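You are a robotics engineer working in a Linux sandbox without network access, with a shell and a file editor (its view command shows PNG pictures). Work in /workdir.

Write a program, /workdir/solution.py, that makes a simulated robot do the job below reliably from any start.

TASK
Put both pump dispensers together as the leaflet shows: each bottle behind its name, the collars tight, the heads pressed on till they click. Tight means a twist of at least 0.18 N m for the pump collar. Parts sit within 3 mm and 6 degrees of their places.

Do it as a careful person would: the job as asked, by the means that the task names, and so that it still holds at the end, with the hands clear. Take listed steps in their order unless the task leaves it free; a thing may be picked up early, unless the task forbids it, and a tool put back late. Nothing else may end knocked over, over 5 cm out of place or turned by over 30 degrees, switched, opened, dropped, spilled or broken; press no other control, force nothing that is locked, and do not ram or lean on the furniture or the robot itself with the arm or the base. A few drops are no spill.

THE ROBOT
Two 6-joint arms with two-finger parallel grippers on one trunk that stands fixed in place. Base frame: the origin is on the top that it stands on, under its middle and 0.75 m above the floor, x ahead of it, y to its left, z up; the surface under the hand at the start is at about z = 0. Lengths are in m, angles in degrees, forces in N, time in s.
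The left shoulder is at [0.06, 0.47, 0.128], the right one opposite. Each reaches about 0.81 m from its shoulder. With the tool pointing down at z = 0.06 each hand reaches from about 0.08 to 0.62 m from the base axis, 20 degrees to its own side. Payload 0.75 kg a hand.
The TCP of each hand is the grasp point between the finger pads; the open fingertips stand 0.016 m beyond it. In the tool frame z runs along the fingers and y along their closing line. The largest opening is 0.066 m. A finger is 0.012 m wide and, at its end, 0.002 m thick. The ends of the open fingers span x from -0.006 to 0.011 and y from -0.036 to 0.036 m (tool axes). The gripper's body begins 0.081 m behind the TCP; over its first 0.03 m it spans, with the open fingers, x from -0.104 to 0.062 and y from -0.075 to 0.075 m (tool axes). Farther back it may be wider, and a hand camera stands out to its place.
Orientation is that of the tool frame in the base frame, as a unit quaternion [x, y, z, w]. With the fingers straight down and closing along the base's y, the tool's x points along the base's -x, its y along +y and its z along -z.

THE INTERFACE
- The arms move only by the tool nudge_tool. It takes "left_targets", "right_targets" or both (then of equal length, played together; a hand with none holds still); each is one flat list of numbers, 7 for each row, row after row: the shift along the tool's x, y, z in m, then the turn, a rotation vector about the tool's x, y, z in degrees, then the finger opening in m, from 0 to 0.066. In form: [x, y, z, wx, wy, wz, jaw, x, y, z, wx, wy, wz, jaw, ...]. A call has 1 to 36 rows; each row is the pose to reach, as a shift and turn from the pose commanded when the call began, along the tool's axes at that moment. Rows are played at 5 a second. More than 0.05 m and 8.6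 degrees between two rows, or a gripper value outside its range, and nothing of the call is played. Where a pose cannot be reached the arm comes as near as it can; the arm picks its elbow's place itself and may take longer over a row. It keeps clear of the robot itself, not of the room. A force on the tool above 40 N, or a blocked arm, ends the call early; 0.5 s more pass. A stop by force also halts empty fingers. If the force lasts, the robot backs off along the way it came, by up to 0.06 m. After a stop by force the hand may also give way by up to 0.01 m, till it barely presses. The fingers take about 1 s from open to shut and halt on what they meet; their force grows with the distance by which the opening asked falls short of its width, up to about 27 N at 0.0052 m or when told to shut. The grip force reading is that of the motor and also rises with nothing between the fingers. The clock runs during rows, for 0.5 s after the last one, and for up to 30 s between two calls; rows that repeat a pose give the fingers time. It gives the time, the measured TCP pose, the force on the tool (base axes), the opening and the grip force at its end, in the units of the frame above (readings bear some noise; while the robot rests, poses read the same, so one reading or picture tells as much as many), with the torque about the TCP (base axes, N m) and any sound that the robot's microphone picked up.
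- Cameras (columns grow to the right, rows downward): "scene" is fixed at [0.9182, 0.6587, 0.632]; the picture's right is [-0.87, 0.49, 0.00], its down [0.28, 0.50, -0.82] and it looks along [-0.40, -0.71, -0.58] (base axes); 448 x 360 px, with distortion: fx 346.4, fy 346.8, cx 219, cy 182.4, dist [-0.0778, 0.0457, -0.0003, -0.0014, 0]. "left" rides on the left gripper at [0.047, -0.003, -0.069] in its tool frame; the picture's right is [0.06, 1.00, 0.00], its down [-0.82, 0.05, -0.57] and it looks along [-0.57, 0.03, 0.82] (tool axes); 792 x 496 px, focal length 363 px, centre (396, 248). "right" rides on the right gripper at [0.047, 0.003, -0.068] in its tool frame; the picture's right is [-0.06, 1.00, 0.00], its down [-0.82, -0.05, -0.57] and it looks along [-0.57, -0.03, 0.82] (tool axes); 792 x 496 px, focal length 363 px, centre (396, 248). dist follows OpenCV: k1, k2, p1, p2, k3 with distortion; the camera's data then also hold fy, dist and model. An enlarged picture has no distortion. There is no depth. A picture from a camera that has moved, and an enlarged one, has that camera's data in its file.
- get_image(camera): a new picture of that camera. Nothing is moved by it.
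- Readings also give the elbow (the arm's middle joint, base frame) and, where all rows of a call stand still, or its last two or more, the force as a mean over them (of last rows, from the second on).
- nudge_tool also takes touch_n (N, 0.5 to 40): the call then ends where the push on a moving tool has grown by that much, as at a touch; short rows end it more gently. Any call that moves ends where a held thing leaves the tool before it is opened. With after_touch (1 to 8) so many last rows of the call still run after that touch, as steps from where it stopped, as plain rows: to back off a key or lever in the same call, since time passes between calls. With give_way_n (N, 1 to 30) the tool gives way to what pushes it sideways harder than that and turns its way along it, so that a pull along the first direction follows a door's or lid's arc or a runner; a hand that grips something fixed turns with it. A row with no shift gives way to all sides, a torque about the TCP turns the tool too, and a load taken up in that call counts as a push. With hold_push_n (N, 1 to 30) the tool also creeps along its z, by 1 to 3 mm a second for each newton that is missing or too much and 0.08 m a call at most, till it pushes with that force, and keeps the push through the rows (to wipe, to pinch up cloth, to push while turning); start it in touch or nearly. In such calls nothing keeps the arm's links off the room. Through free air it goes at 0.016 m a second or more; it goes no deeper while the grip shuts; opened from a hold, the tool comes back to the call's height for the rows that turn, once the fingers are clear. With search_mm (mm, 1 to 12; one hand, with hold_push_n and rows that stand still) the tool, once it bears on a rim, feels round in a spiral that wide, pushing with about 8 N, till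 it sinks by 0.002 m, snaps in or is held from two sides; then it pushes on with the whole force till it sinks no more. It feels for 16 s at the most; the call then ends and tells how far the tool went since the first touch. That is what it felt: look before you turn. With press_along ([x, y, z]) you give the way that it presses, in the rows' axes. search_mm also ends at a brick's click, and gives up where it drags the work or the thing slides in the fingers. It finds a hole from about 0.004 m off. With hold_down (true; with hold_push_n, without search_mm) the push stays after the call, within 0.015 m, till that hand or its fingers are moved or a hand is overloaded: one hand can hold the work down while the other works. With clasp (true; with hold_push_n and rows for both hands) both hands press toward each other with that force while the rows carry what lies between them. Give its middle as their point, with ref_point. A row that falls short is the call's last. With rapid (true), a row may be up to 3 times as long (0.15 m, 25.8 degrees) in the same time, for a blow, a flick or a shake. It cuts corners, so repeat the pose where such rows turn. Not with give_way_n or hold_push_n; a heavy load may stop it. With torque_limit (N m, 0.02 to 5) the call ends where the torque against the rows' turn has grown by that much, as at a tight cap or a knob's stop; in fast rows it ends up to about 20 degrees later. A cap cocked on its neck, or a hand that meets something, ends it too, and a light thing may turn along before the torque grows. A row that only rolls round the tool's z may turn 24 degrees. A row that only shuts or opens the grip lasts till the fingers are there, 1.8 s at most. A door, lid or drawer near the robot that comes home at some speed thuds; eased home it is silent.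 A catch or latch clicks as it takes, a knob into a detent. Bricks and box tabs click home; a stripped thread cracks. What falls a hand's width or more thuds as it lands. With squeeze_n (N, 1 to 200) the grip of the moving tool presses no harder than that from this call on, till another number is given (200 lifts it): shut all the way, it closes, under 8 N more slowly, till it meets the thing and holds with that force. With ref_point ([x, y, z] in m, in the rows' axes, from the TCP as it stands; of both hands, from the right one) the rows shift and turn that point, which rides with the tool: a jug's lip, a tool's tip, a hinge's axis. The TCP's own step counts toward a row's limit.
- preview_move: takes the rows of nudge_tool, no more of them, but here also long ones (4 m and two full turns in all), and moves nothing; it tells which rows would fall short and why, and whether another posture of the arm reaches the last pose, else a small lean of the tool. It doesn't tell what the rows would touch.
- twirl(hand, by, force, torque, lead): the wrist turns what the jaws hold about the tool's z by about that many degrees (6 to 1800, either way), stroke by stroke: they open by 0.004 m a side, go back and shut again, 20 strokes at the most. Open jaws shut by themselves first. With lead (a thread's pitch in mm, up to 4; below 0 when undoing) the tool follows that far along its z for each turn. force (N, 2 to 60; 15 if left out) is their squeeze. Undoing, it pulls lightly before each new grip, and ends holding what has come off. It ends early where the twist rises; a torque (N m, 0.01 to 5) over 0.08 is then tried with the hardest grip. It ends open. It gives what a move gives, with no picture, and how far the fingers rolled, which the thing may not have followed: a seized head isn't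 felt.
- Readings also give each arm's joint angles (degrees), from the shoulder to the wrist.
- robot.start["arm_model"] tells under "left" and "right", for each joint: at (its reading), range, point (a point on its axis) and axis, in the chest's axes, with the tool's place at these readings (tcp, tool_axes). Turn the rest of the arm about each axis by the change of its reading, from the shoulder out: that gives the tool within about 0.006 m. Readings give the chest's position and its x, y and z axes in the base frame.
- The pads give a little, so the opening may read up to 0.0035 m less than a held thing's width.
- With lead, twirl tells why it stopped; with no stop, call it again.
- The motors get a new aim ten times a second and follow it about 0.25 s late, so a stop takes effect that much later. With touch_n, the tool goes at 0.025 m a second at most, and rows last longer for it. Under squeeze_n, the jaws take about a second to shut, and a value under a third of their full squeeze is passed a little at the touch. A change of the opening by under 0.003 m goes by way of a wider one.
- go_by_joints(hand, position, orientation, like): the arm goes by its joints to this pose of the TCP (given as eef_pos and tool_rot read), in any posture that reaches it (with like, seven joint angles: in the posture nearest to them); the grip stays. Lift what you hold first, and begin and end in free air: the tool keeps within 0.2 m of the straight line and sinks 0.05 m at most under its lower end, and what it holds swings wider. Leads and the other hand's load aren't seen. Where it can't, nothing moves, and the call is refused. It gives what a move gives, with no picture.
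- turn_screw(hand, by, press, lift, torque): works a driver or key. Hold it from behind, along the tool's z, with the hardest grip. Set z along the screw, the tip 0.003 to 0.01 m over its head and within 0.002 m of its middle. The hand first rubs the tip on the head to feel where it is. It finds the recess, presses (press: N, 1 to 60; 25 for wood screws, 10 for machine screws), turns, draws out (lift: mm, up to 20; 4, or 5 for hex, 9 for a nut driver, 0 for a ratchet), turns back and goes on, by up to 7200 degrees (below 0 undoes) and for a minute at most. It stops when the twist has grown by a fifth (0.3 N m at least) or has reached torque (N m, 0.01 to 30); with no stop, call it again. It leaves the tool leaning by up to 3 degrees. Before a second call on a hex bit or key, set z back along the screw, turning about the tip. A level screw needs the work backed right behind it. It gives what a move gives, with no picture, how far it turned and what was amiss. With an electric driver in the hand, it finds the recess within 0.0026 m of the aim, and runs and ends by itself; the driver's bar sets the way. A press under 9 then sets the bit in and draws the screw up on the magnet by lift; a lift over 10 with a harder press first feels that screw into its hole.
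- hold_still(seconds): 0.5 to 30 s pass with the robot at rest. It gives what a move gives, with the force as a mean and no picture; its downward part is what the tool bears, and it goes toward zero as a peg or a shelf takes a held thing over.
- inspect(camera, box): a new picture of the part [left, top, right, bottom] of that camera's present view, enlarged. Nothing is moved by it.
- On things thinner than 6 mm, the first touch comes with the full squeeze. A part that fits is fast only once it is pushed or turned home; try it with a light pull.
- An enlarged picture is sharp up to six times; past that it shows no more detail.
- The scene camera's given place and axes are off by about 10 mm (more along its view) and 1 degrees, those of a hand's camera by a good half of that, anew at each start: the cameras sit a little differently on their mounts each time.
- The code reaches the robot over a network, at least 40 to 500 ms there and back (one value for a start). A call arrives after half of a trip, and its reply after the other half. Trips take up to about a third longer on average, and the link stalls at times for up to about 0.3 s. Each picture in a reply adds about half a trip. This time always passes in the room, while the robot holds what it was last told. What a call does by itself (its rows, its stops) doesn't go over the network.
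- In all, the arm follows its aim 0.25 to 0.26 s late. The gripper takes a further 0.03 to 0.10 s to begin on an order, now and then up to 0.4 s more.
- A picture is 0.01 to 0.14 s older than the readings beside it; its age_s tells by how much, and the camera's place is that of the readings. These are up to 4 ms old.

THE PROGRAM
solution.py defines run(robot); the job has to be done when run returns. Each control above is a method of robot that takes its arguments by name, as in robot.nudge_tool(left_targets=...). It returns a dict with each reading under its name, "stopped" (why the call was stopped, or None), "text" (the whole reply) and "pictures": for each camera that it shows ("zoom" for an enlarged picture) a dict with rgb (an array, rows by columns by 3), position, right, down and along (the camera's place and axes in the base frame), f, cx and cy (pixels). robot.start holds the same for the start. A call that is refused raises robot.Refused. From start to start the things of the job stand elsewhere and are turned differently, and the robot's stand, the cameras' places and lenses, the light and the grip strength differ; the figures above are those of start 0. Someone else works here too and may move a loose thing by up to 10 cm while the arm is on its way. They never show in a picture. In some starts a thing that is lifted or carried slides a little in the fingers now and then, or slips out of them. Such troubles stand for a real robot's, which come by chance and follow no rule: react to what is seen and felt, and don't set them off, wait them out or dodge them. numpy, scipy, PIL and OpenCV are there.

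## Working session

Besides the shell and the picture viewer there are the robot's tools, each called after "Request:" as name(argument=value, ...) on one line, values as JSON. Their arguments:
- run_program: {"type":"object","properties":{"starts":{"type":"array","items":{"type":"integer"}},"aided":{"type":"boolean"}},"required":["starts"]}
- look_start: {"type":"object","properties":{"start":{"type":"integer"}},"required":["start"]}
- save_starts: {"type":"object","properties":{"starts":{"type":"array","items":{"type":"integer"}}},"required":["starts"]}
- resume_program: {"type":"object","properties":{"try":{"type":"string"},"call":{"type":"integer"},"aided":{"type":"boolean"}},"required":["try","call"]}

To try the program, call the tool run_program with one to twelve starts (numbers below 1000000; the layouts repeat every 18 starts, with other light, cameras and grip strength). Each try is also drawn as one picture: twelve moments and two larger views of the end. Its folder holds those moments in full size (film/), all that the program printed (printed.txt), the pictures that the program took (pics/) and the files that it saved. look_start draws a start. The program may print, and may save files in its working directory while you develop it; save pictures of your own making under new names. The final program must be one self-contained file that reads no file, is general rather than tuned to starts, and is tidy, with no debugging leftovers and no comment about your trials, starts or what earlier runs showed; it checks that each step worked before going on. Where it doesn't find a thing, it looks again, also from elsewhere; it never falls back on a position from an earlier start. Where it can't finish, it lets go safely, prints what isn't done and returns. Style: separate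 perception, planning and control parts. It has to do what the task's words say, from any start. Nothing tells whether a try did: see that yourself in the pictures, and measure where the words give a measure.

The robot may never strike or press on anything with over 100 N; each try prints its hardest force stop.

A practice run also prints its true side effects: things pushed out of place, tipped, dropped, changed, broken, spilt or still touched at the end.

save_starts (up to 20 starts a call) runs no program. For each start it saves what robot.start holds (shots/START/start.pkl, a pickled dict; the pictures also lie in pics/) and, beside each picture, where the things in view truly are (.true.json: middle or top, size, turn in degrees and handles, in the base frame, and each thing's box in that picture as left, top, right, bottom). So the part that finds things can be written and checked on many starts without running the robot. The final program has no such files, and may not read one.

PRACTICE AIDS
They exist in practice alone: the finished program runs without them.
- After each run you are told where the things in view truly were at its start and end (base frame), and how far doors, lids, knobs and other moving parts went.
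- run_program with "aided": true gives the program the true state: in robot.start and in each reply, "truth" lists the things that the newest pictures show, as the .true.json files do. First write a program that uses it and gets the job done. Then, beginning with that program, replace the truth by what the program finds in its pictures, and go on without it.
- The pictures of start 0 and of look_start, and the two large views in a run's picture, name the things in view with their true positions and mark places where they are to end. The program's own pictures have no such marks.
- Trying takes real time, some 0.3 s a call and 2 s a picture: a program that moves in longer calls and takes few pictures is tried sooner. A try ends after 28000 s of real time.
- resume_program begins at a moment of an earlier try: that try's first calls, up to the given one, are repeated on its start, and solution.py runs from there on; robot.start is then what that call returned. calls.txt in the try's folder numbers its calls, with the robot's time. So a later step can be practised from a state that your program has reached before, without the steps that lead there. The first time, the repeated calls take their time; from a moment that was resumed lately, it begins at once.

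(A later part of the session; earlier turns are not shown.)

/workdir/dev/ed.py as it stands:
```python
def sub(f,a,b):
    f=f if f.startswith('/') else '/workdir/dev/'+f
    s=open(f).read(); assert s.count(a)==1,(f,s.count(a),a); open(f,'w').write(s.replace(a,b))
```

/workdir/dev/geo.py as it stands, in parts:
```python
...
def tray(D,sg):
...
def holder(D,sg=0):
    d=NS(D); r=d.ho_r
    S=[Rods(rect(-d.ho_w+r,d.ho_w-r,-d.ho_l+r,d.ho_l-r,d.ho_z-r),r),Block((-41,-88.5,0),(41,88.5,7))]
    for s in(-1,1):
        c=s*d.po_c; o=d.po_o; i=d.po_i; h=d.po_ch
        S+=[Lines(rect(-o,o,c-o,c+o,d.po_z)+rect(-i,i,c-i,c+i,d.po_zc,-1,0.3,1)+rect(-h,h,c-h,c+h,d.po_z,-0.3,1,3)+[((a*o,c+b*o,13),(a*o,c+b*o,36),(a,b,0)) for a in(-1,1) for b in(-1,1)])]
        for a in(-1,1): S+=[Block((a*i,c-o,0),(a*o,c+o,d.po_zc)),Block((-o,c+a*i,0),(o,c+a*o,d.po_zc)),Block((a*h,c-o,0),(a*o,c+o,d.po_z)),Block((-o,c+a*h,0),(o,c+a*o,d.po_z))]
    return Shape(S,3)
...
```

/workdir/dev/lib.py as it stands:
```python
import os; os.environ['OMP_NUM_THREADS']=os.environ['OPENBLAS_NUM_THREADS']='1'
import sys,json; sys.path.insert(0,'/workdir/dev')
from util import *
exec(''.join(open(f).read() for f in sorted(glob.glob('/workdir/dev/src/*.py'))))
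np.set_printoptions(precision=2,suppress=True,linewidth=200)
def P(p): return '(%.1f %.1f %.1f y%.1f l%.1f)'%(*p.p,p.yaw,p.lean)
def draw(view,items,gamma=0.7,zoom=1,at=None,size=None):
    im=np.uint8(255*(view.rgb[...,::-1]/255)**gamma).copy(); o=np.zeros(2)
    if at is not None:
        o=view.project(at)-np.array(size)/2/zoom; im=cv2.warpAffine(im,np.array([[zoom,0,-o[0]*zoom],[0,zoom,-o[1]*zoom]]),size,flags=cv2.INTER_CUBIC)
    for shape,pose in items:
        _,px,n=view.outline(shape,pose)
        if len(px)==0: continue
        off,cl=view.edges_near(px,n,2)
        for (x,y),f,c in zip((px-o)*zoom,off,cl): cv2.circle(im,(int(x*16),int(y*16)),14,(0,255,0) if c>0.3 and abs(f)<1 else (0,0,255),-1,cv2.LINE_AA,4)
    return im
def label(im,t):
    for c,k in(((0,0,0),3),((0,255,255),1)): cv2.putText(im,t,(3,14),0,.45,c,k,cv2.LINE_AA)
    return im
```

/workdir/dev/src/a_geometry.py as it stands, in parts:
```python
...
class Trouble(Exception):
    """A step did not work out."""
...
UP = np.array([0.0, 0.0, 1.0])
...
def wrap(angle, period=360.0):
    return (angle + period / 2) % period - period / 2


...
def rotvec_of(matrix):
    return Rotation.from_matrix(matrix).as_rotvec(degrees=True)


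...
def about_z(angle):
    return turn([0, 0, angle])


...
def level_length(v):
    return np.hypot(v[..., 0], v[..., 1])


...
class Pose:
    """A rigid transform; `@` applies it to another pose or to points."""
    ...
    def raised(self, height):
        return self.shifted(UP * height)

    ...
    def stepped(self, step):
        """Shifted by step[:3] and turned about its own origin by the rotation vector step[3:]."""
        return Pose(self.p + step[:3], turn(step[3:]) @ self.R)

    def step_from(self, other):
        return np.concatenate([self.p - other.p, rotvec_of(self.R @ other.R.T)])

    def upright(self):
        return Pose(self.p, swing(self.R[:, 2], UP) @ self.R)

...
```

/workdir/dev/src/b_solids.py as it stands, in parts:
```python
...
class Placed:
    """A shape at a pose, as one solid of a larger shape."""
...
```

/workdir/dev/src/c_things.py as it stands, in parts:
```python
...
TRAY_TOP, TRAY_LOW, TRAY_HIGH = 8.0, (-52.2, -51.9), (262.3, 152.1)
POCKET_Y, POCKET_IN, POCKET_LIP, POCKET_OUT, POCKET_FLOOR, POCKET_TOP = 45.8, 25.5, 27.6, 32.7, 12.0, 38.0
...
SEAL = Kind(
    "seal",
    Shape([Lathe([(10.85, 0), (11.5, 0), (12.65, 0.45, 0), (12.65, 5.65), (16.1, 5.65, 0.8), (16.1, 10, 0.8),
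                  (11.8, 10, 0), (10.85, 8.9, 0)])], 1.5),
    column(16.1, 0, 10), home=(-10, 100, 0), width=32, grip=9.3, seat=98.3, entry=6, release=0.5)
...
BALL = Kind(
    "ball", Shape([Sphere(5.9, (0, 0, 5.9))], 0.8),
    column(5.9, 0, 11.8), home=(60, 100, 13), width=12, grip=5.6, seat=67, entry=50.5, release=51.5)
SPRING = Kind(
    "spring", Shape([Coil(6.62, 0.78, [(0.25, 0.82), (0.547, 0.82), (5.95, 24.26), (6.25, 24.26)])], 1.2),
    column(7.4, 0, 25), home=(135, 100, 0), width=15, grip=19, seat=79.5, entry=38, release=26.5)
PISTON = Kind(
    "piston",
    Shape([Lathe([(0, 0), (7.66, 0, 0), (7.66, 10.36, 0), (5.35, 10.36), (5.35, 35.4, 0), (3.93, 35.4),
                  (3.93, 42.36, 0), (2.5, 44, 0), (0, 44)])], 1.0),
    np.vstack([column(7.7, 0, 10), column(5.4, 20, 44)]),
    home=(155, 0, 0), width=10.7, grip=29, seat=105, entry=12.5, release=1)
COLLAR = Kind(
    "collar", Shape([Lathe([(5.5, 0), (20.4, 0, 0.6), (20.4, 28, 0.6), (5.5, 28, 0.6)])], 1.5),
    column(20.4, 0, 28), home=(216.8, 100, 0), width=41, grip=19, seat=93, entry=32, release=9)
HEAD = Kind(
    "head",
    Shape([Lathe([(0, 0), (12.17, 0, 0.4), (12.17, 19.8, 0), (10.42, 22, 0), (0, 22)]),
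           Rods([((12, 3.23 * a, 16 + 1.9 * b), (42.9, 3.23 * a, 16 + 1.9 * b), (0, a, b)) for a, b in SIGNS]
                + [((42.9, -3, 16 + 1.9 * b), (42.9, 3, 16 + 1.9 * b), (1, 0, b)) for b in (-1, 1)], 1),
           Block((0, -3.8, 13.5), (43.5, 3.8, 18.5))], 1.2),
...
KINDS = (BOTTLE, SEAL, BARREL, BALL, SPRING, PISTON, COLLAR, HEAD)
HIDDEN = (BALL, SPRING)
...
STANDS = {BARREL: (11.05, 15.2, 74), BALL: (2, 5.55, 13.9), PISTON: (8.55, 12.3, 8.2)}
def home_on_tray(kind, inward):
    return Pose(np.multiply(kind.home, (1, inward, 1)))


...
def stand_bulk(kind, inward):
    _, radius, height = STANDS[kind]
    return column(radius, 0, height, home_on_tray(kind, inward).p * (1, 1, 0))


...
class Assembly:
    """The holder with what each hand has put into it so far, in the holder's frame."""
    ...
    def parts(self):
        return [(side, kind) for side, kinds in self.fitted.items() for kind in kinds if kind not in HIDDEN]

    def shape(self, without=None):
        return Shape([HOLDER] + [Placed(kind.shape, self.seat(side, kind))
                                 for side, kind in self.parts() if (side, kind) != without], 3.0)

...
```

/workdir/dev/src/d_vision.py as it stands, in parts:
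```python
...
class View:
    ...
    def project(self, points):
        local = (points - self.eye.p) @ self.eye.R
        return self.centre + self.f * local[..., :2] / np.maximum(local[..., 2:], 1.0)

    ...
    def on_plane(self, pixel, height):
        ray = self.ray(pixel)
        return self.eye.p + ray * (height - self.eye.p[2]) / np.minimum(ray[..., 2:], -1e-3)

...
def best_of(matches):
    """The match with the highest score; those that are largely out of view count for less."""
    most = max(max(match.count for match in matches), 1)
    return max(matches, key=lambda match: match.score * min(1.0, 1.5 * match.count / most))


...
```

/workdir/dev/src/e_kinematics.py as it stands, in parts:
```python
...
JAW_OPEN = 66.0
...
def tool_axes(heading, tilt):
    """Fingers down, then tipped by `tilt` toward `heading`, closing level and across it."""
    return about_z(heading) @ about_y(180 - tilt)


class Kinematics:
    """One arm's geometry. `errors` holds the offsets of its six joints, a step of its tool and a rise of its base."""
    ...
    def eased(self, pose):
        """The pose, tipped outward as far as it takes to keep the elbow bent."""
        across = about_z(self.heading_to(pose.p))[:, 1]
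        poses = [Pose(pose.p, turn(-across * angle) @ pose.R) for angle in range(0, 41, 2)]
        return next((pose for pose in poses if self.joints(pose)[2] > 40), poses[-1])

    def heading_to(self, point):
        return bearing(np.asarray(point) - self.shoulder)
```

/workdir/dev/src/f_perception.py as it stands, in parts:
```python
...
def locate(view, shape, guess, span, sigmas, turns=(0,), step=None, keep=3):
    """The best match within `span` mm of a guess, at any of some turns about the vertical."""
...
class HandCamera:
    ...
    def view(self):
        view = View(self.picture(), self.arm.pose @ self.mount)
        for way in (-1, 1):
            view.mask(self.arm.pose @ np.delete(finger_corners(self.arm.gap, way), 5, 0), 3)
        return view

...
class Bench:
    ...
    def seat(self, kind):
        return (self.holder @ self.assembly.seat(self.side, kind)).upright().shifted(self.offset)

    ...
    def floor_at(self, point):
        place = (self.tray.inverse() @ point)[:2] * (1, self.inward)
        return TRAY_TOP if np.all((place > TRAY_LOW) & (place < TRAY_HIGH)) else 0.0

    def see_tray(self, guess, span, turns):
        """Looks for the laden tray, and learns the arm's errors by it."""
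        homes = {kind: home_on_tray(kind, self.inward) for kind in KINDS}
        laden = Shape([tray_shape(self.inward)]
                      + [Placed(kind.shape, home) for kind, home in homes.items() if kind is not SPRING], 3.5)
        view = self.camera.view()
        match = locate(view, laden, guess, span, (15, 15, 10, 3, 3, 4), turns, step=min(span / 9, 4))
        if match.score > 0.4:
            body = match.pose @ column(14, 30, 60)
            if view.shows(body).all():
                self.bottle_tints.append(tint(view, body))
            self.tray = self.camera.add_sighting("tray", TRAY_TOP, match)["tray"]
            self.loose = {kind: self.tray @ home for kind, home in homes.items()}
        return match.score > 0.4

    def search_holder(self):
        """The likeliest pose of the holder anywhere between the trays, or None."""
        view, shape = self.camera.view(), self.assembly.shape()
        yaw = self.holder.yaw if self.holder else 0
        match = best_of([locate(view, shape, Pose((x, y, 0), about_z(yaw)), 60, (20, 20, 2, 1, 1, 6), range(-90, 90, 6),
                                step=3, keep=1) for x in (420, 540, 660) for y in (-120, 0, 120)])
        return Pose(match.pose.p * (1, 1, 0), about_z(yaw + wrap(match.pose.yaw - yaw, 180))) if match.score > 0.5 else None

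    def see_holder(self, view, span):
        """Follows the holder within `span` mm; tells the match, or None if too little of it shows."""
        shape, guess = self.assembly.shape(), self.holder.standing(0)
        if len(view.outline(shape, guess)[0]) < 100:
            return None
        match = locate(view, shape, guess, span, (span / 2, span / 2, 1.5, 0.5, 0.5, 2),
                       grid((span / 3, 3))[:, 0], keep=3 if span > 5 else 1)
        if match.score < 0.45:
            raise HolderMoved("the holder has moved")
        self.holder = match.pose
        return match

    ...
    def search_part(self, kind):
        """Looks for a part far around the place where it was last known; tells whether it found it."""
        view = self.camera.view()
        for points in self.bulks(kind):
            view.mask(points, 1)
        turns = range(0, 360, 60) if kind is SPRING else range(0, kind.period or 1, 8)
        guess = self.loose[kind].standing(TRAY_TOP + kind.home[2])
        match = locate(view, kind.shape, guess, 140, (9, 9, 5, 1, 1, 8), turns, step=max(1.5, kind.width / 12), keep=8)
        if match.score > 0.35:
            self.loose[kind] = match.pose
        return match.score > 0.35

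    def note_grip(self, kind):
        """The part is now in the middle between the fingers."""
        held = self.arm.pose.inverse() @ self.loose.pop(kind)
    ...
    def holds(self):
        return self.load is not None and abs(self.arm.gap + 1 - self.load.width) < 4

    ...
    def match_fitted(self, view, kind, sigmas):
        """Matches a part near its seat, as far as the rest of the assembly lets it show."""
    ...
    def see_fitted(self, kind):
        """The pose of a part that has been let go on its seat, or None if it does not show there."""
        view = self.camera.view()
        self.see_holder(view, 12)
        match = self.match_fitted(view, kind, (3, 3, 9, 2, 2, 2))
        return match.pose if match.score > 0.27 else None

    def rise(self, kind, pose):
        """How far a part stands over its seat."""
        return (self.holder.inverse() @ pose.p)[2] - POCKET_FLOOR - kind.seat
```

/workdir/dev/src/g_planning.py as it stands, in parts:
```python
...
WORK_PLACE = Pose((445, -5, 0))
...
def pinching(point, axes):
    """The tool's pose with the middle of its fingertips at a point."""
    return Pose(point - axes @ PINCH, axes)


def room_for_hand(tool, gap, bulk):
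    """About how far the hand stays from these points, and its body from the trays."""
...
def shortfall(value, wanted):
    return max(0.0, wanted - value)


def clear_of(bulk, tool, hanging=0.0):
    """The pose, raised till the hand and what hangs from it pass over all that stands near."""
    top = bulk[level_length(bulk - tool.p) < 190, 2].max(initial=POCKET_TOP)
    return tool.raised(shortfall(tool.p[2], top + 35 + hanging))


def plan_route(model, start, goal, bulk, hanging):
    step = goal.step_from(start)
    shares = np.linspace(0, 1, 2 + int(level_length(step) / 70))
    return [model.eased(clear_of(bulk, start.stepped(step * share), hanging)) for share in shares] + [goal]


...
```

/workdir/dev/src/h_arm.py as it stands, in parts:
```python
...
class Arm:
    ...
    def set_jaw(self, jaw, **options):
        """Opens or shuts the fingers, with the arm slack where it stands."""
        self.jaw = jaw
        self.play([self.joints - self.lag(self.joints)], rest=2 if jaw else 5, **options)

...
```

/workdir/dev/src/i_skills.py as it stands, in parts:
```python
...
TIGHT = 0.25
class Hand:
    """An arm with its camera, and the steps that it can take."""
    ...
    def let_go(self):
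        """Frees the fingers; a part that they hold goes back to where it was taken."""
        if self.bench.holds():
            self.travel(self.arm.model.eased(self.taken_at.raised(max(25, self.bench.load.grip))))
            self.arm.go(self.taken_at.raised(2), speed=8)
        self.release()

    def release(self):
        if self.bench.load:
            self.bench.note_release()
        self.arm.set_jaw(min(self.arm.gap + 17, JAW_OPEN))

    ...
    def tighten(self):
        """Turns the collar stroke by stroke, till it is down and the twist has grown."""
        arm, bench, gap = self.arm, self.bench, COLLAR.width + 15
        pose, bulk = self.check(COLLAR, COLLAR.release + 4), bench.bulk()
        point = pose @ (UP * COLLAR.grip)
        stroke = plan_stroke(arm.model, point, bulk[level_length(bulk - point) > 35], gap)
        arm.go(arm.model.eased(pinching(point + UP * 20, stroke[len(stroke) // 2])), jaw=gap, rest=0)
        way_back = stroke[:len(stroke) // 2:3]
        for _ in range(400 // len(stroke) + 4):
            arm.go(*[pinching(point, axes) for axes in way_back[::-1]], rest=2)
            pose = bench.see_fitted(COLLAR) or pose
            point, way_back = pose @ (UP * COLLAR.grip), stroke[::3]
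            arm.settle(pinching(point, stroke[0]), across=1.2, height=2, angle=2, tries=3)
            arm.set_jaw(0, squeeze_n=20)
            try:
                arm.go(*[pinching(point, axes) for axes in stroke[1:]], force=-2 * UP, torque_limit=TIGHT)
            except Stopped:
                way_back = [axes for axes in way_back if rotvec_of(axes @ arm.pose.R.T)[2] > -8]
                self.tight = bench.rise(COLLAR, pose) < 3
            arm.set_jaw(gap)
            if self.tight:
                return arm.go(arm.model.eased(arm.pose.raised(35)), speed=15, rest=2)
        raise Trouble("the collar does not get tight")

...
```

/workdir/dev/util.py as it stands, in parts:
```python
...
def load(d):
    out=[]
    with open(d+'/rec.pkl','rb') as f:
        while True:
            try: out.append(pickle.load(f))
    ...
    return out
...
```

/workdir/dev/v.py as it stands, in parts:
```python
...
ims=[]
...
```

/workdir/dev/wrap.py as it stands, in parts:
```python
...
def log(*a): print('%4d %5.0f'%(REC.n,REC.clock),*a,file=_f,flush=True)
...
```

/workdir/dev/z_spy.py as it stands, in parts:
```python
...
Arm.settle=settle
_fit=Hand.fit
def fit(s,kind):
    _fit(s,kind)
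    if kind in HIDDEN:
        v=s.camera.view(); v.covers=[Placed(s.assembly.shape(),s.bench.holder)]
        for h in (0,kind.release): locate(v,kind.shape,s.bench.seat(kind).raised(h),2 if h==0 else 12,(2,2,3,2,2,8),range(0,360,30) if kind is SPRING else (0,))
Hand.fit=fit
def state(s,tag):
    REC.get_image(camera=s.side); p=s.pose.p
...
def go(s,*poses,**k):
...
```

```bash
cd /workdir; for s in 0 1 2 7 9 14; do echo == $s; grep -B1 -E "TROUBLE|>>" runs/016_start$s/log.txt | grep -v "^--" | grep -v "the holder has moved" | cut -c1-135 | head -7; grep cpu runs/016_start$s/log.txt; done
```

```text
== 0
  97   159 settle reach_for 2  [ 0.1  -0.93 -0.25 -0.49  0.43  0.08]
 100   165    >> ['heard: thud', 'stopped in row 10 (left hand): the held thing left the tool; the commanded pose is now the measured o
 100   165 TROUBLE a move was stopped (stopped in row 10 (left hand): the held thing left the tool; the commanded pose is now the measu
 392   603 locate see_holder holder (452.9 -11.7 -0.5 y-0.8 l0.2) sc 0.42 n 391 TRUE(453 -12 z0..38 y0 l0) 0.9s
 406   652 locate see_holder holder (452.8 -12.0 -0.4 y-0.8 l0.4) sc 0.41 n 403 TRUE(453 -12 z0..38 y0 l0) 0.8s
 420   698 locate see_holder holder (452.7 -11.9 -0.1 y-0.8 l0.6) sc 0.42 n 399 TRUE(453 -12 z0..38 y0 l0) 0.6s
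 434   744 locate see_holder holder (452.9 -11.4 -0.4 y-0.8 l0.1) sc 0.42 n 423 TRUE(453 -12 z0..38 y0 l0) 0.9s
 480   862 cpu 197.753355242
== 1
 356   528 locate see_holder holder (443.9 -13.5 -0.7 y-1.0 l0.3) sc 0.44 n 489 TRUE(440 -14 z0..38 y0 l0) 0.9s
 370   571 locate see_holder holder (443.8 -13.3 -0.6 y-0.8 l0.2) sc 0.40 n 455 TRUE(440 -14 z0..38 y0 l0) 0.8s
 384   617 locate see_holder holder (444.8 -13.8 -0.6 y-0.6 l0.5) sc 0.45 n 451 TRUE(440 -14 z0..38 y0 l0) 0.9s
 398   664 locate see_holder holder (444.5 -15.6 0.1 y-0.7 l0.4) sc 0.42 n 446 TRUE(440 -14 z0..38 y0 l0) 0.8s
 412   708 locate see_holder holder (443.7 -13.6 -0.8 y-0.9 l0.2) sc 0.42 n 476 TRUE(440 -14 z0..38 y0 l0) 0.6s
 426   752 locate see_holder holder (443.9 -14.0 -0.4 y-0.8 l0.5) sc 0.42 n 474 TRUE(440 -14 z0..38 y0 l0) 0.7s
 444   784 cpu 193.472697641
== 2
 337   482 locate see_holder holder (438.0 -11.6 -0.6 y11.1 l0.6) sc 0.41 n 363 TRUE(444 -12 z0..38 y12 l0) 0.6s
 347   520 locate see_holder holder (438.5 -10.1 -2.5 y11.7 l0.5) sc 0.40 n 336 TRUE(444 -12 z0..38 y12 l0) 0.7s
 357   556 locate see_holder holder (438.8 -10.2 -2.1 y11.7 l0.5) sc 0.43 n 337 TRUE(444 -12 z0..38 y12 l0) 0.6s
 367   594 locate see_holder holder (438.5 -10.1 -2.0 y11.7 l0.6) sc 0.41 n 335 TRUE(444 -12 z0..38 y12 l0) 0.7s
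 379   634 locate see_holder holder (438.6 -11.1 -1.2 y11.9 l0.3) sc 0.40 n 387 TRUE(444 -12 z0..38 y12 l0) 
 389   668 locate see_holder holder (434.8 -10.9 -2.1 y5.8 l0.5) sc 0.41 n 317 TRUE(444 -12 z0..38 y12 l0) 0.6s
 407   701 cpu 183.052894343
== 7
 384   692 locate see_holder holder (447.1 -9.6 -0.8 y-5.5 l0.7) sc 0.44 n 356 TRUE(446 -7 z0..38 y-5 l0) 0.7s
 415   790 settle tighten 1  [ 0.14  0.6  -0.07 -0.07  0.11  0.04]
 417   798    >> ['stopped in row 19 (right hand): the torque grew by the amount asked; the commanded pose is now the measured one'] st
 417   798 TROUBLE a move was stopped (stopped in row 19 (right hand): the torque grew by the amount asked; the commanded pose is now t
 453   854 locate see_holder holder (437.7 -8.7 -0.1 y-3.8 l0.1) sc 0.37 n 241 TRUE(446 -7 z0..38 y-5 l0) 0.9s
 467   900 locate see_holder holder (437.6 -8.4 -0.7 y-4.1 l0.6) sc 0.42 n 241 TRUE(446 -7 z0..38 y-5 l0) 0.6s
 478   940 locate see_holder holder (438.6 -10.0 -1.1 y-3.6 l0.6) sc 0.44 n 301 TRUE(446 -7 z0..38 y-5 l0) 0.7s
 534  1119 cpu 240.900516286
== 9
 227   352 locate see_holder holder (436.3 1.8 -0.1 y-5.0 l0.6) sc 0.44 n 371 TRUE(443 1 z0..38 y-5 l0) 
 381   597 locate see_holder holder (435.5 1.5 0.6 y-5.9 l0.9) sc 0.41 n 357 TRUE(443 1 z0..38 y-5 l0) 0.8s
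 406   719 locate see_holder holder (435.1 1.2 0.7 y-6.0 l0.9) sc 0.45 n 443 TRUE(443 1 z0..38 y-5 l0) 0.8s
 431   836 locate see_holder holder (434.9 0.9 0.3 y-6.0 l0.8) sc 0.42 n 432 TRUE(443 1 z0..38 y-5 l0) 0.6s
 459   954 locate see_holder holder (436.1 2.6 0.1 y-6.0 l0.3) sc 0.37 n 501 TRUE(443 1 z0..38 y-5 l0) 0.8s
 484  1071 locate see_holder holder (434.9 1.1 0.5 y-6.1 l1.0) sc 0.45 n 448 TRUE(443 1 z0..38 y-5 l0) 0.6s
 509  1191 locate see_holder holder (435.1 1.0 0.6 y-6.0 l0.9) sc 0.45 n 424 TRUE(443 1 z0..38 y-5 l0) 0.6s
 523  1218 cpu 500.885483821
== 14
 376   698 locate see_holder holder (439.8 -5.1 0.6 y-0.9 l0.7) sc 0.42 n 430 TRUE(432 -3 z0..38 y0 l0) 0.8s
 390   749 locate see_holder holder (439.4 -4.4 0.4 y-0.9 l0.6) sc 0.43 n 392 TRUE(432 -3 z0..38 y0 l0) 0.8s
 401   790 locate see_holder holder (438.9 -4.8 1.1 y-0.8 l0.2) sc 0.40 n 432 TRUE(432 -3 z0..38 y0 l0) 0.8s
 415   840 locate see_holder holder (439.6 -4.9 0.4 y-0.9 l0.5) sc 0.43 n 382 TRUE(432 -3 z0..38 y0 l0) 0.9s
 429   888 locate see_holder holder (439.2 -4.5 0.3 y-0.9 l0.6) sc 0.44 n 393 TRUE(432 -3 z0..38 y0 l0) 0.6s
 443   936 locate see_holder holder (439.5 -4.6 0.5 y-0.9 l0.6) sc 0.43 n 391 TRUE(432 -3 z0..38 y0 l0) 0.7s
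 457   972 cpu 186.860029803
```

```bash
cd /workdir; awk '/plan_grip right collar/,/plan_grip left collar/' runs/016_start7/log.txt | grep -v "see_holder" | cut -c1-260 | tail -48
```

```text
 332   554 settle line_up 1  [-0.25  0.27  0.66 -0.47  0.39 -0.23]
 333   555 lower 25 True [-0.35  0.69 -1.08 -0.13  0.34 -0.12] 
 334   557 lower 9 True [-0.77 -0.14 -0.56 -0.05  0.21 -0.1 ] 
 337   560 match_fitted done collar [442.9 -53.5 z113.0 y-5.2 l0.2] sc 0.54 n 152 TRUE(442 -53 z114..142 y-153 l0) 
 337   560 plan_stroke 27 tilt 20 
 340   566 match_fitted done collar [443.3 -54.7 z113.7 y-5.2 l1.3] sc 0.61 n 156 TRUE(442 -53 z114..142 y-153 l0) 
 340   566 settle tighten 0  [ 0.08 -0.38 -1.18 -0.18  0.01  0.26]
 342   577    push [-0. -0. -2.] miss [ 0.13  0.06 -0.16 -0.09 -0.18 -0.38] lag6 -0.70 F [-6.3 -8.5 -0.6] T [0.14 0.02 0.15] gap 39.3
 345   583 match_fitted done collar [442.9 -54.7 z112.2 y-5.5 l0.5] sc 0.55 n 164 TRUE(441 -54 z113..141 y-256 l0) 
 346   586 settle tighten 1  [-1.17 -0.2  -0.61 -0.16  0.5   0.4 ]
 348   595    push [-0. -0. -2.] miss [-0.59  0.63  0.37 -0.04 -0.03 -0.04] lag6 -0.34 F [ -6.2 -10.3   1. ] T [0.05 0.02 0.17] gap 40.3
 351   601 match_fitted done collar [443.2 -54.9 z111.9 y-5.3 l0.4] sc 0.54 n 164 TRUE(442 -53 z112..140 y1 l0) 
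 353   605 settle tighten 2  [-0.09  0.31  0.18 -0.02 -0.09  0.07]
 355   615    push [-0. -0. -2.] miss [ 3.   -1.35  1.1   0.2  -0.47 -0.3 ] lag6 -0.42 F [-6.2 -9.8  0.7] T [ 0.29 -0.03  0.18] gap 39.5
 358   621 match_fitted done collar [442.7 -55.4 z110.7 y-5.5 l0.6] sc 0.59 n 164 TRUE(441 -54 z111..139 y-103 l0) 
 360   625 settle tighten 2  [-0.26  1.07 -0.14  0.34 -0.3  -0.04]
 362   633    push [-0. -0. -2.] miss [ 2.54 -1.48  0.97  0.05 -0.46 -0.38] lag6 -0.53 F [-5.  -8.2 -0.2] T [ 0.32 -0.05  0.16] gap 40.0
 365   640 match_fitted done collar [442.9 -55.9 z110.1 y-5.5 l0.2] sc 0.57 n 154 TRUE(441 -54 z111..139 y-207 l0) 
 367   643 settle tighten 2  [-0.34 -0.18  0.75  0.32  0.32  0.07]
 369   652    push [-0. -0. -2.] miss [ 1.73 -1.87  1.88 -0.11 -0.16 -0.48] lag6 -0.44 F [-4.8 -7.9 -0.2] T [0.2  0.06 0.14] gap 39.8
 372   658 match_fitted done collar [443.4 -55.0 z109.3 y-5.3 l1.3] sc 0.56 n 155 TRUE(442 -53 z110..138 y50 l0) 
 373   660 settle tighten 1  [-0.54 -0.47  0.06 -0.49  0.13  0.07]
 375   669    push [-0. -0. -2.] miss [ 0.32  0.35  0.83 -0.11 -0.31 -0.49] lag6 -0.83 F [ -6.2 -10.4  -0.4] T [ 0.18 -0.02  0.13] gap 39.8
 378   675 match_fitted done collar [443.2 -54.1 z108.0 y-5.4 l0.4] sc 0.57 n 153 TRUE(441 -53 z109..137 y-52 l0) 
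 379   678 settle tighten 1  [ 0.3  -0.06 -1.79 -0.48 -0.18 -0.07]
 381   686    push [-0. -0. -2.] miss [ 0.31 -0.56 -0.43 -0.24 -0.07 -0.22] lag6 -0.42 F [-5.3 -8.6 -0.6] T [ 0.39 -0.06  0.18] gap 40.3
 384   692 TROUBLE the holder has moved
 389   702 search_holder (446.9 -9.5 -0.0 y-5.8 l0.0)TRUE(446 -7 z0..38 y-5 l0) 10.2s
 391   715 search_holder (446.6 -9.3 -0.0 y-5.7 l0.0)TRUE(446 -7 z0..38 y-5 l0) 10.9s
 395   733 match_fitted done collar [442.4 -54.8 z107.0 y-5.6 l2.5] sc 0.59 n 145 TRUE(442 -53 z108..136 y-156 l0) 
 395   733 plan_stroke 27 tilt 20 
 398   738 match_fitted done collar [443.2 -55.2 z107.2 y-5.7 l0.4] sc 0.55 n 162 TRUE(442 -53 z108..136 y-156 l0) 
 399   741 settle tighten 1  [ 0.63 -0.39 -0.43  0.13  0.13  0.07]
 401   750    push [-0. -0. -2.] miss [ 1.4  -0.3   0.81 -0.1   0.01 -0.34] lag6 -0.32 F [-5.  -7.3 -0.1] T [0.28 0.01 0.18] gap 39.0
 404   756 match_fitted done collar [442.8 -55.0 z106.3 y-5.5 l0.2] sc 0.59 n 154 TRUE(441 -54 z107..135 y-258 l0) 
 404   756 settle tighten 0  [ 0.49  0.58 -0.11  0.26 -0.27  0.27]
 406   766    push [-0. -0. -2.] miss [ 0.81 -0.88  1.05  0.02 -0.22 -0.21] lag6 -0.41 F [-5.5 -7.2  0.6] T [ 0.32 -0.01  0.16] gap 40.3
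 409   772 match_fitted done collar [442.4 -55.8 z105.9 y-5.6 l0.2] sc 0.55 n 164 TRUE(441 -54 z106..134 y-2 l0) 
 409   772 settle tighten 0  [-0.01 -0.31  0.78  0.1   0.09  0.1 ]
 411   782    push [-0. -0. -2.] miss [ 1.86 -1.32  1.19 -0.07  0.03 -0.31] lag6 -0.17 F [-4.5 -7.   0.8] T [ 0.28 -0.04  0.17] gap 39.0
 414   788 match_fitted done collar [442.7 -55.5 z105.0 y-5.7 l1.4] sc 0.57 n 160 TRUE(441 -54 z105..133 y-105 l0) 
 415   790 settle tighten 1  [ 0.14  0.6  -0.07 -0.07  0.11  0.04]
 417   798    >> ['stopped in row 19 (right hand): the torque grew by the amount asked; the commanded pose is now the measured one'] stopped in row 19 (right hand): the torque grew by the amount asked; the commanded pose is now the measured one
 417   798 TROUBLE a move was stopped (stopped in row 19 (right hand): the torque grew by the amount asked; the commanded pose is now the measured one)
 417   798    push [-0. -0. -2.] miss [  1.9   -0.72   1.04   0.25   0.   -35.  ] lag6 0.00 F [4.4 4.8 2.7] T [-0.1  -0.01 -0.18] gap 39.0
 418   798     state collar(442 -53 z105..133 y-162 l0) piston(442 -53 z116..161 y-162 l2) head(670 -324 z8..30 y-1 l0) bottle(442 -53 z12..116 y-5 l0) holder(446 -7 z0..38 y-5 l0)
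 421   802 match_fitted done collar [442.9 -53.1 z103.9 y-5.8 l0.3] sc 0.68 n 139 TRUE(442 -53 z105..133 y-162 l0) 
 423   807 plan_grip left collar tilt 28 swerve 0 
```

```bash
cd /workdir; awk '$1>=93 && $1<=122' runs/016_start0/log.txt | cut -c1-150; python3 - <<'E'
import sys; sys.path.insert(0,'dev')
from util import *
for n,tag,name,kw,r in load('runs/016_start0')[96:101]: print(n,name,len(kw.get('left_targets',[]))//7,r.get('clock'),r.get('left_eef_pos'),r.get('left_finger_gap'))
E
grep -h search_part runs/016*/log.txt | cut -c1-150; cd dev; python3 v.py '016_start*' 3 560 ../016_start0/v0391_see_h* ../016_start2/v0336_see_h* ../016_start7/v0452_see_h* ../016_start9/v0226_see_h* ../016_start9/v0458_see_h* ../016_start14/v0400_see_h* >/dev/null; python3 v.py 016_start0 3 560 '../016_start0/v0391_see_h*' '../016_start2/v0336_see_h*' '../016_start7/v0452_see_h*' '../016_start9/v0226_see_h*' '../016_start9/v0458_see_h*' '../016_start14/v0400_see_h*'
```

```text
  93   154 locate see_part bottle [418.4 294.5 z7.7 y7.7 l0.6] sc 0.59 n 194 TRUE(415 294 z8..112 y6 l0) 
  95   156 locate see_part bottle [418.8 294.7 z7.9 y6.7 l0.6] sc 0.70 n 278 TRUE(415 294 z8..112 y6 l0) 
  97   159 settle reach_for 2  [ 0.1  -0.93 -0.25 -0.49  0.43  0.08]
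 100   165    >> ['heard: thud', 'stopped in row 10 (left hand): the held thing left the tool; the commanded pose is now the measured one'] stopped in
 100   165 TROUBLE a move was stopped (stopped in row 10 (left hand): the held thing left the tool; the commanded pose is now the measured one)
 105   172 locate see_part bottle [451.0 163.7 z128.7 y10.6 l0.7] sc 0.10 n 353 TRUE(426 280 z8..112 y6 l0) 
 107   174 locate search_part bottle [431.8 282.4 z-1.0 y4.0 l0.6] sc 0.54 n 226 TRUE(426 280 z8..112 y6 l0) 2.3s
 109   179 locate see_part bottle [430.7 279.4 z1.5 y2.7 l0.4] sc 0.54 n 313 TRUE(426 280 z8..112 y6 l0) 
 111   182 locate see_part bottle [430.5 280.0 z3.0 y6.2 l0.4] sc 0.68 n 313 TRUE(426 280 z8..112 y6 l0) 
 111   182 plan_grip left bottle tilt 22 swerve -0 
 113   185 locate see_part bottle [431.3 278.3 z4.0 y5.7 l1.7] sc 0.49 n 215 TRUE(426 280 z8..112 y6 l0) 
 115   187 locate see_part bottle [430.9 279.5 z5.3 y6.1 l1.0] sc 0.43 n 266 TRUE(426 280 z8..112 y6 l0) 
 117   190 settle reach_for 2  [-0.3   0.01  0.09 -0.17 -0.18  0.04]
 121   197 see_held held bottle [448.6 107.5 z55.2 y-0.2 l0.6] sc 0.81 n 229 TRUE(444 107 z55..160 y-1 l1) at [2.71 0.02 9.85] gap 32.0 
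 121   197 locate see_holder holder (458.3 -11.1 0.8 y-0.2 l0.3) sc 0.83 n 370 TRUE(453 -12 z0..38 y0 l0) 
96 nudge_tool 2 159.1 [0.4137, 0.2975, 0.1167] 0.059
97 nudge_tool 6 160.9 [0.4137, 0.2974, 0.1169] 0.0321
98 nudge_tool 3 162.2 [0.4122, 0.2976, 0.135] 0.032
99 nudge_tool 14 164.7 [0.4385, 0.16, 0.2389] 0.0
100 nudge_tool 3 166.0 [0.4362, 0.164, 0.2462] 0.017
 107   174 locate search_part bottle [431.8 282.4 z-1.0 y4.0 l0.6] sc 0.54 n 226 TRUE(426 280 z8..112 y6 l0) 2.3s
 113   184 locate search_part seal [463.0 -304.3 z6.8 y3.8 l0.1] sc 0.55 n 201 TRUE(468 -304 z8..18 y-178 l0) 0.5s
6
```

View /tmp/a.png

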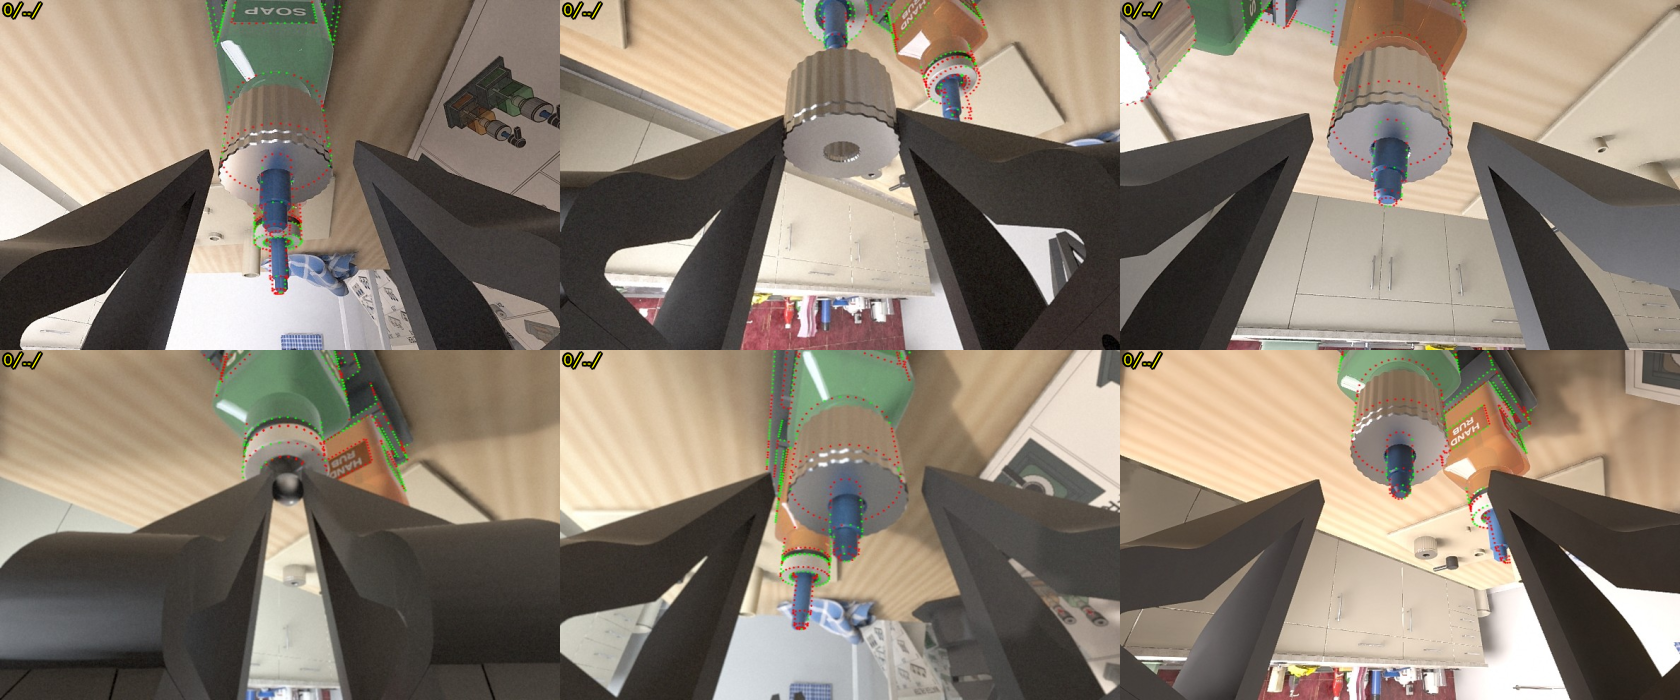

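```bash
cd /workdir/dev; cat > stats.py <<'E'
import sys,re,glob,numpy as np,collections
D=collections.defaultdict(list); S=collections.defaultdict(list); L=collections.defaultdict(list)
for d in sorted(glob.glob(f'/workdir/runs/{sys.argv[1]}_start*')):
    kind=''
    for l in open(d+'/log.txt'):
        m=re.search(r'plan_grip \w+ (\w+)',l)
        if m: kind=m[1]; first=True
        m=re.search(r'(\w+) (\w+) [\[(].*?[\])] sc ([\d.]+) n (\d+)',l)
        if m: D[m[1],m[2]+('/'+kind if m[2]=='holder' else '')].append((float(m[3]),int(m[4])))
        m=re.search(r'settle (\w+) (\d+) (FAILED)?',l)
        if m: S[m[1]].append(int(m[2])+(m[3] is not None)*10)
        m=re.search(r'held.* at \[(.*?)\]',l)
        if m and first:
            v=np.array(m[1].split(),float)
            if np.abs(v-(3,0,13)).max()>3: print(d[-8:],l[:150].strip()); first=False
        m=re.search(r'lower (\S+) (\w+) \[(.*?)\]',l)
        if m: L[kind,m[1]].append([*map(float,m[3].split()[:3]),m[2]=='False',stir])
        stir='push [-0.  -0.  -1.5]' in l
if 's' in sys.argv[2]:
    for k,v in sorted(D.items()): v=np.array(v); print('%s %s'%k,len(v),'sc %.2f %.2f %.2f'%tuple(np.percentile(v[:,0],(0,50,100))),'n %d %d'%tuple(np.percentile(v[:,1],(0,50))),end=' | ')
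    print()
if 't' in sys.argv[2]:
    for k,v in S.items(): print(k,sorted(collections.Counter(v).items()))
if 'l' in sys.argv[2]:
    for k,v in L.items(): v=np.array(v); print(*k,len(v),'lat max %.1f'%np.hypot(*v[:,:2].T).max(),'z %.1f..%.1f'%(v[:,2].min(),v[:,2].max()),'fail %d stir %d'%tuple(v[:,3:].sum(0)),end=' | ')
E
python3 stats.py 016 stl; grep -h "locate fit" ../runs/016*/log.txt | awk '{print $5,$8,$12,$14}' | paste - - - - | head -12
```

```text
6_start0 121   197 see_held held bottle [448.6 107.5 z55.2 y-0.2 l0.6] sc 0.81 n 229 TRUE(444 107 z55..160 y-1 l1) at [2.71 0.02 9.85] gap 32.0
done barrel 12 sc 0.69 0.76 0.82 n 151 182 | done bottle 12 sc 0.60 0.70 0.77 n 133 208 | done collar 38 sc 0.47 0.59 0.68 n 120 157 | done piston 12 sc 0.55 0.63 0.74 n 143 165 | done seal 12 sc 0.65 0.78 0.85 n 167 199 | fit ball 24 sc 0.00 0.20 0.58 n 0 22 | fit spring 24 sc 0.26 0.36 0.87 n 12 74 | guide barrel 92 sc 0.52 0.71 0.86 n 9 139 | guide bottle 24 sc 0.61 0.72 0.81 n 126 220 | guide seal 36 sc 0.00 0.67 0.79 n 0 145 | held ball 26 sc 0.56 0.82 0.98 n 22 24 | held barrel 36 sc 0.62 0.71 0.78 n 172 177 | held bottle 24 sc 0.61 0.72 0.84 n 94 234 | held collar 25 sc 0.51 0.61 0.71 n 138 139 | held piston 24 sc 0.51 0.68 0.78 n 149 155 | held seal 24 sc 0.57 0.69 0.82 n 175 179 | held spring 24 sc 0.43 0.58 0.65 n 151 162 | name_contrast holder/ 18 sc 0.68 0.81 0.91 n 353 366 | search_part bottle 1 sc 0.54 0.54 0.54 n 226 226 | search_part seal 1 sc 0.55 0.55 0.55 n 201 201 | see_holder holder/ 24 sc 0.68 0.82 0.92 n 309 448 | see_holder holder/ball 26 sc 0.44 0.61 0.73 n 322 422 | see_holder holder/barrel 48 sc 0.50 0.62 0.76 n 198 408 | see_holder holder/bottle 36 sc 0.54 0.78 0.91 n 120 317 | see_holder holder/collar 106 sc 0.34 0.48 0.70 n 213 375 | see_holder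 holder/piston 36 sc 0.49 0.61 0.70 n 394 529 | see_holder holder/seal 36 sc 0.54 0.67 0.80 n 251 392 | see_holder holder/spring 24 sc 0.51 0.60 0.73 n 320 447 | see_part ball 24 sc 0.43 0.75 0.92 n 38 45 | see_part barrel 24 sc 0.58 0.70 0.78 n 191 197 | see_part bottle 41 sc 0.10 0.68 0.79 n 133 285 | see_part collar 14 sc 0.49 0.58 0.66 n 156 185 | see_part piston 24 sc 0.61 0.71 0.78 n 171 182 | see_part seal 26 sc 0.07 0.75 0.87 n 163 207 | see_part spring 24 sc 0.48 0.56 0.65 n 163 182 | see_tray tray 48 sc 0.50 0.68 0.74 n 599 714 | 
grip_holder [(0, 11), (1, 1)]
reach_for [(0, 10), (1, 23), (2, 20), (3, 15), (4, 5), (5, 3), (6, 1), (7, 2), (8, 1)]
line_up [(0, 10), (1, 17), (2, 19), (3, 9), (4, 7), (5, 9), (6, 4), (7, 4), (8, 3), (18, 2)]
tighten [(0, 4), (1, 5), (2, 3)]
bottle 19 12 lat max 1.9 z -0.0..5.5 fail 0 stir 1 | bottle 0.5 12 lat max 1.4 z -1.0..1.1 fail 0 stir 0 | seal 0.5 12 lat max 2.0 z -3.2..1.6 fail 0 stir 2 | barrel 45 12 lat max 2.9 z -1.5..2.2 fail 0 stir 0 | barrel 0.5 12 lat max 2.3 z -2.8..0.8 fail 0 stir 1 | ball 51.5 12 lat max 1.6 z -2.2..2.2 fail 0 stir 0 | spring 31 12 lat max 1.9 z -2.4..2.5 fail 0 stir 1 | spring 26.5 12 lat max 1.2 z -3.5..0.6 fail 0 stir 0 | piston 5.5 12 lat max 1.5 z -3.4..1.9 fail 0 stir 1 | piston 1 12 lat max 2.5 z -2.9..0.9 fail 0 stir 0 | collar 25 6 lat max 1.8 z -1.4..1.8 fail 0 stir 0 | collar 9 6 lat max 1.4 z -1.4..0.9 fail 0 stir 2 | ball z78.6 0.00 0	ball z126.9 0.47 45	ball z80.4 0.00 0	ball z129.3 0.48 45
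spring z92.4 0.47 23	spring z114.1 0.35 118	spring z93.9 0.50 25	spring z119.5 0.29 135
ball z79.0 0.00 0	ball z128.8 0.52 45	ball z79.2 0.00 0	ball z127.9 0.43 45
spring z92.9 0.53 23	spring z120.0 0.29 167	spring z92.0 0.53 14	spring z116.3 0.27 118
ball z79.3 0.00 0	ball z128.3 0.58 45	ball z79.6 0.00 0	ball z132.6 0.53 45
spring z91.4 0.64 18	spring z118.1 0.28 158	spring z92.6 0.37 16	spring z117.2 0.32 134
ball z78.8 0.00 0	ball z128.8 0.54 45	ball z80.5 0.00 0	ball z129.5 0.48 45
spring z92.1 0.52 34	spring z115.6 0.32 127	spring z94.1 0.41 12	spring z120.0 0.28 131
ball z78.8 0.00 0	ball z127.7 0.54 45	ball z79.4 0.00 0	ball z128.5 0.51 45
spring z91.7 0.87 22	spring z121.2 0.30 167	spring z92.8 0.56 28	spring z115.0 0.36 115
ball z81.0 0.00 0	ball z129.7 0.54 45	ball z78.7 0.00 0	ball z128.6 0.41 45
spring z93.3 0.63 23	spring z122.9 0.26 153	spring z91.8 0.41 17	spring z117.6 0.30 135
```

```bash
cd /workdir/dev
python3 - <<'E'
from ed import sub
F='src/f_perception.py'
sub(F,'''        if match.score < 0.45:
            raise HolderMoved''','''        if match.score < (0.28 if self.assembly.parts() else 0.5):
            raise HolderMoved''')
sub(F,'''        yaw = self.holder.yaw if self.holder else 0
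        match = best_of([locate(view, shape, Pose((x, y, 0), about_z(yaw)), 60, (20, 20, 2, 1, 1, 6), range(-90, 90, 6),
                                step=3, keep=1) for x in (420, 540, 660) for y in (-120, 0, 120)])
        return Pose(match.pose.p * (1, 1, 0), about_z(yaw + wrap(match.pose.yaw - yaw, 180))) if match.score > 0.5 else None
''','''        yaw = self.holder.yaw if self.holder else 0
        turns, least = (range(-42, 43, 6), 0.4) if self.assembly.parts() else (range(-90, 90, 6), 0.5)
        match = best_of([locate(view, shape, Pose((x, y, 0), about_z(yaw)), 60, (20, 20, 2, 1, 1, 6), turns, step=3, keep=1)
                         for x in (410, 530, 650) for y in (-120, 0, 120)])
        pose = Pose(match.pose.p * (1, 1, 0), about_z(yaw + wrap(match.pose.yaw - yaw, 180)))
        return pose if match.score > least else None
''')
sub(F,'''        if match.score > 0.35:
            self.loose[kind] = match.pose
        return''','''        if match.score > 0.35:
            pose, middle = match.pose.upright(), UP * kind.height / 2
            at_home = level_length(pose.p - (self.tray @ home_on_tray(kind, self.inward)).p) < 8
            floor = self.floor_at(pose.p) + kind.home[2] * at_home
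            self.loose[kind] = Pose(view.on_plane(view.project(pose @ middle), floor + middle[2]) - middle, pose.R)
        return''')
sub(F,'''        view = self.camera.view()
        self.see_holder(view, 12)
        match = self.match_fitted(view, kind, (3, 3, 9, 2, 2, 2))
        return match.pose if match.score > 0.27 else None
''','''        view = self.camera.view()
        match = self.match_fitted(view, kind, (3, 3, 9, 2, 2, 2))
        if match.score < 0.35:
            view.covers = []
            self.see_holder(view, 20)
            match = self.match_fitted(view, kind, (3, 3, 9, 2, 2, 2))
        return match.pose if match.score > 0.3 else None
''')
F='src/g_planning.py'
sub(F,'''    top = bulk[level_length(bulk - tool.p) < 190, 2].max(initial=POCKET_TOP)
    return tool.raised(shortfall(tool.p[2], top + 35 + hanging))
''','''    top = bulk[level_length(bulk - tool.p) < 65, 2].max(initial=TRAY_TOP)
    tool = tool.raised(shortfall(tool.p[2], top + 33 + hanging))
    while room_for_hand(tool, JAW_OPEN, bulk) < 20:
        tool = tool.raised(10)
    return tool
''')
sub(F,'''    step = goal.step_from(start)
    shares = np.linspace(0, 1, 2 + int(level_length(step) / 70))
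    return [model.eased(clear_of(bulk, start.stepped(step * share), hanging)) for share in shares] + [goal]
''','''    """Poses that lead up, across and down to a goal, no higher than the things on the way ask for."""
    step = goal.step_from(start)
    count = 2 + int(max(level_length(step) / 32, np.linalg.norm(step[3:]) / 25))
    poses = [clear_of(bulk, start.stepped(step * share * (1, 1, 0, 1, 1, 1)).raised(min(step[2], 0) * share), hanging)
             for share in np.linspace(0, 1, count)]
    heights = [pose.p[2] for pose in poses] + [goal.p[2]]
    ramps = [max(height - 35 * max(abs(i - k) - 1, 0) for k, height in enumerate(heights)) for i in range(count)]
    return [model.eased(pose.raised(height - pose.p[2])) for pose, height in zip(poses, ramps)] + [goal]
''')
F='src/i_skills.py'
sub(F,'''        self.release()
        del bench.loose[kind]
        self.fitted.append(kind)
        arm.go(arm.pose.raised(30), speed=15, rest=2)
''','''        if not bench.holds():
            raise Trouble(f"the {kind.name} has left the fingers")
        arm.heard = ""
        self.release()
        arm.go(arm.pose.raised(30), speed=15, rest=2)
        if kind in HIDDEN and "thud" in arm.heard:
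            raise Trouble(f"the {kind.name} fell beside the barrel")
        del bench.loose[kind]
        self.fitted.append(kind)
''')
sub(F,'''        way_back = stroke[:len(stroke) // 2:3]
''','''        way_back, stops = stroke[:len(stroke) // 2:3], 0
''')
sub(F,'''            pose = bench.see_fitted(COLLAR) or pose
''','''            pose = bench.see_fitted(COLLAR)
            if not pose:
                raise Trouble("the collar does not show between the fingers")
''')
sub(F,'''torque_limit=TIGHT)
            except Stopped:
                way_back = [axes for axes in way_back if rotvec_of(axes @ arm.pose.R.T)[2] > -8]
                self.tight = bench.rise(COLLAR, pose) < 3
            arm.set_jaw(gap)
''','''torque_limit=TIGHT)
                stops = 0
            except Stopped:
                way_back = [axes for axes in way_back if rotvec_of(axes @ arm.pose.R.T)[2] > -8]
                stops += 1
            arm.set_jaw(gap)
            self.tight = stops >= 2 and bench.rise(COLLAR, pose) < 3
''')
sub(F,'till it is down and the twist has grown','till it is down and two strokes in a row have met the twist')
sub('z_spy.py','''_fit=Hand.fit
def fit(s,kind):
    _fit(s,kind)
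    if kind in HIDDEN:
        v=s.camera.view(); v.covers=[Placed(s.assembly.shape(),s.bench.holder)]
        for h in (0,kind.release): locate(v,kind.shape,s.bench.seat(kind).raised(h),2 if h==0 else 12,(2,2,3,2,2,8),range(0,360,30) if kind is SPRING else (0,))
Hand.fit=fit
''','')
E
./mk.sh z_spy.py; X=560 python3 mock.py 0 | tail -3 | cut -c1-200; grep -c Traceback /tmp/mock/log.txt
cat > t.py <<'E'
from lib import *
m=Kinematics('right'); tray=Pose((450,-350,8)); A=Assembly(); A.fitted['right']+=KINDS[:5]; A.fitted['left']+=KINDS[:5]
def bulk(ks): return np.vstack([tray@stand_bulk(k,1) for k in STANDS]+[tray@home_on_tray(k,1)@k.bulk for k in ks]+[WORK_PLACE@A.bulk()])
for k in (SEAL,BALL,PISTON,COLLAR,HEAD):
    p=tray@home_on_tray(k,1)@(UP*k.grip); s=pinching(p,tool_axes(m.heading_to(p),24)).raised(20); q=WORK_PLACE@A.seat('right',k)@(UP*(k.grip+k.entry+22)); g=pinching(q,tool_axes(m.heading_to(q),24))
    print(k.name,[tuple(map(int,x.p)) for x in [s]+plan_route(m,s,g,bulk(KINDS[KINDS.index(k)+1:]),k.grip)])
E
python3 t.py
```

```text
 956  1934 clear_away END ['right head', 'left collar', 'left head', 'tightening the right collar', 'tightening the left collar'] 
 956  1934 cpu 29.888056366

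0
seal [(437, -251, 50), (437, -251, 50), (438, -222, 66), (439, -194, 101), (440, -166, 136), (440, -137, 171), (441, -109, 171), (442, -81, 171), (443, -52, 171), (443, -52, 160)]
ball [(507, -251, 59), (507, -251, 70), (498, -222, 70), (489, -194, 98), (480, -166, 133), (470, -137, 168), (461, -109, 178), (452, -81, 178), (443, -52, 178), (443, -52, 170)]
piston [(602, -350, 70), (602, -350, 144), (588, -323, 144), (573, -296, 144), (559, -269, 144), (544, -242, 109), (530, -215, 86), (515, -188, 121), (501, -160, 156), (486, -133, 191), (472, -106, 191), (457, -79, 191), (443, -52, 193), (443, -52, 193)]
collar [(664, -250, 60), (664, -250, 60), (642, -231, 60), (620, -211, 60), (598, -191, 60), (575, -171, 76), (553, -151, 111), (531, -131, 146), (509, -112, 181), (487, -92, 181), (465, -72, 181), (443, -52, 191), (443, -52, 191)]
head [(660, -350, 55), (660, -350, 83), (642, -325, 83), (624, -300, 83), (606, -276, 83), (588, -251, 83), (569, -226, 68), (551, -201, 71), (533, -176, 106), (515, -151, 141), (497, -127, 176), (479, -102, 176), (461, -77, 176), (443, -52, 210), (443, -52, 210)]
```

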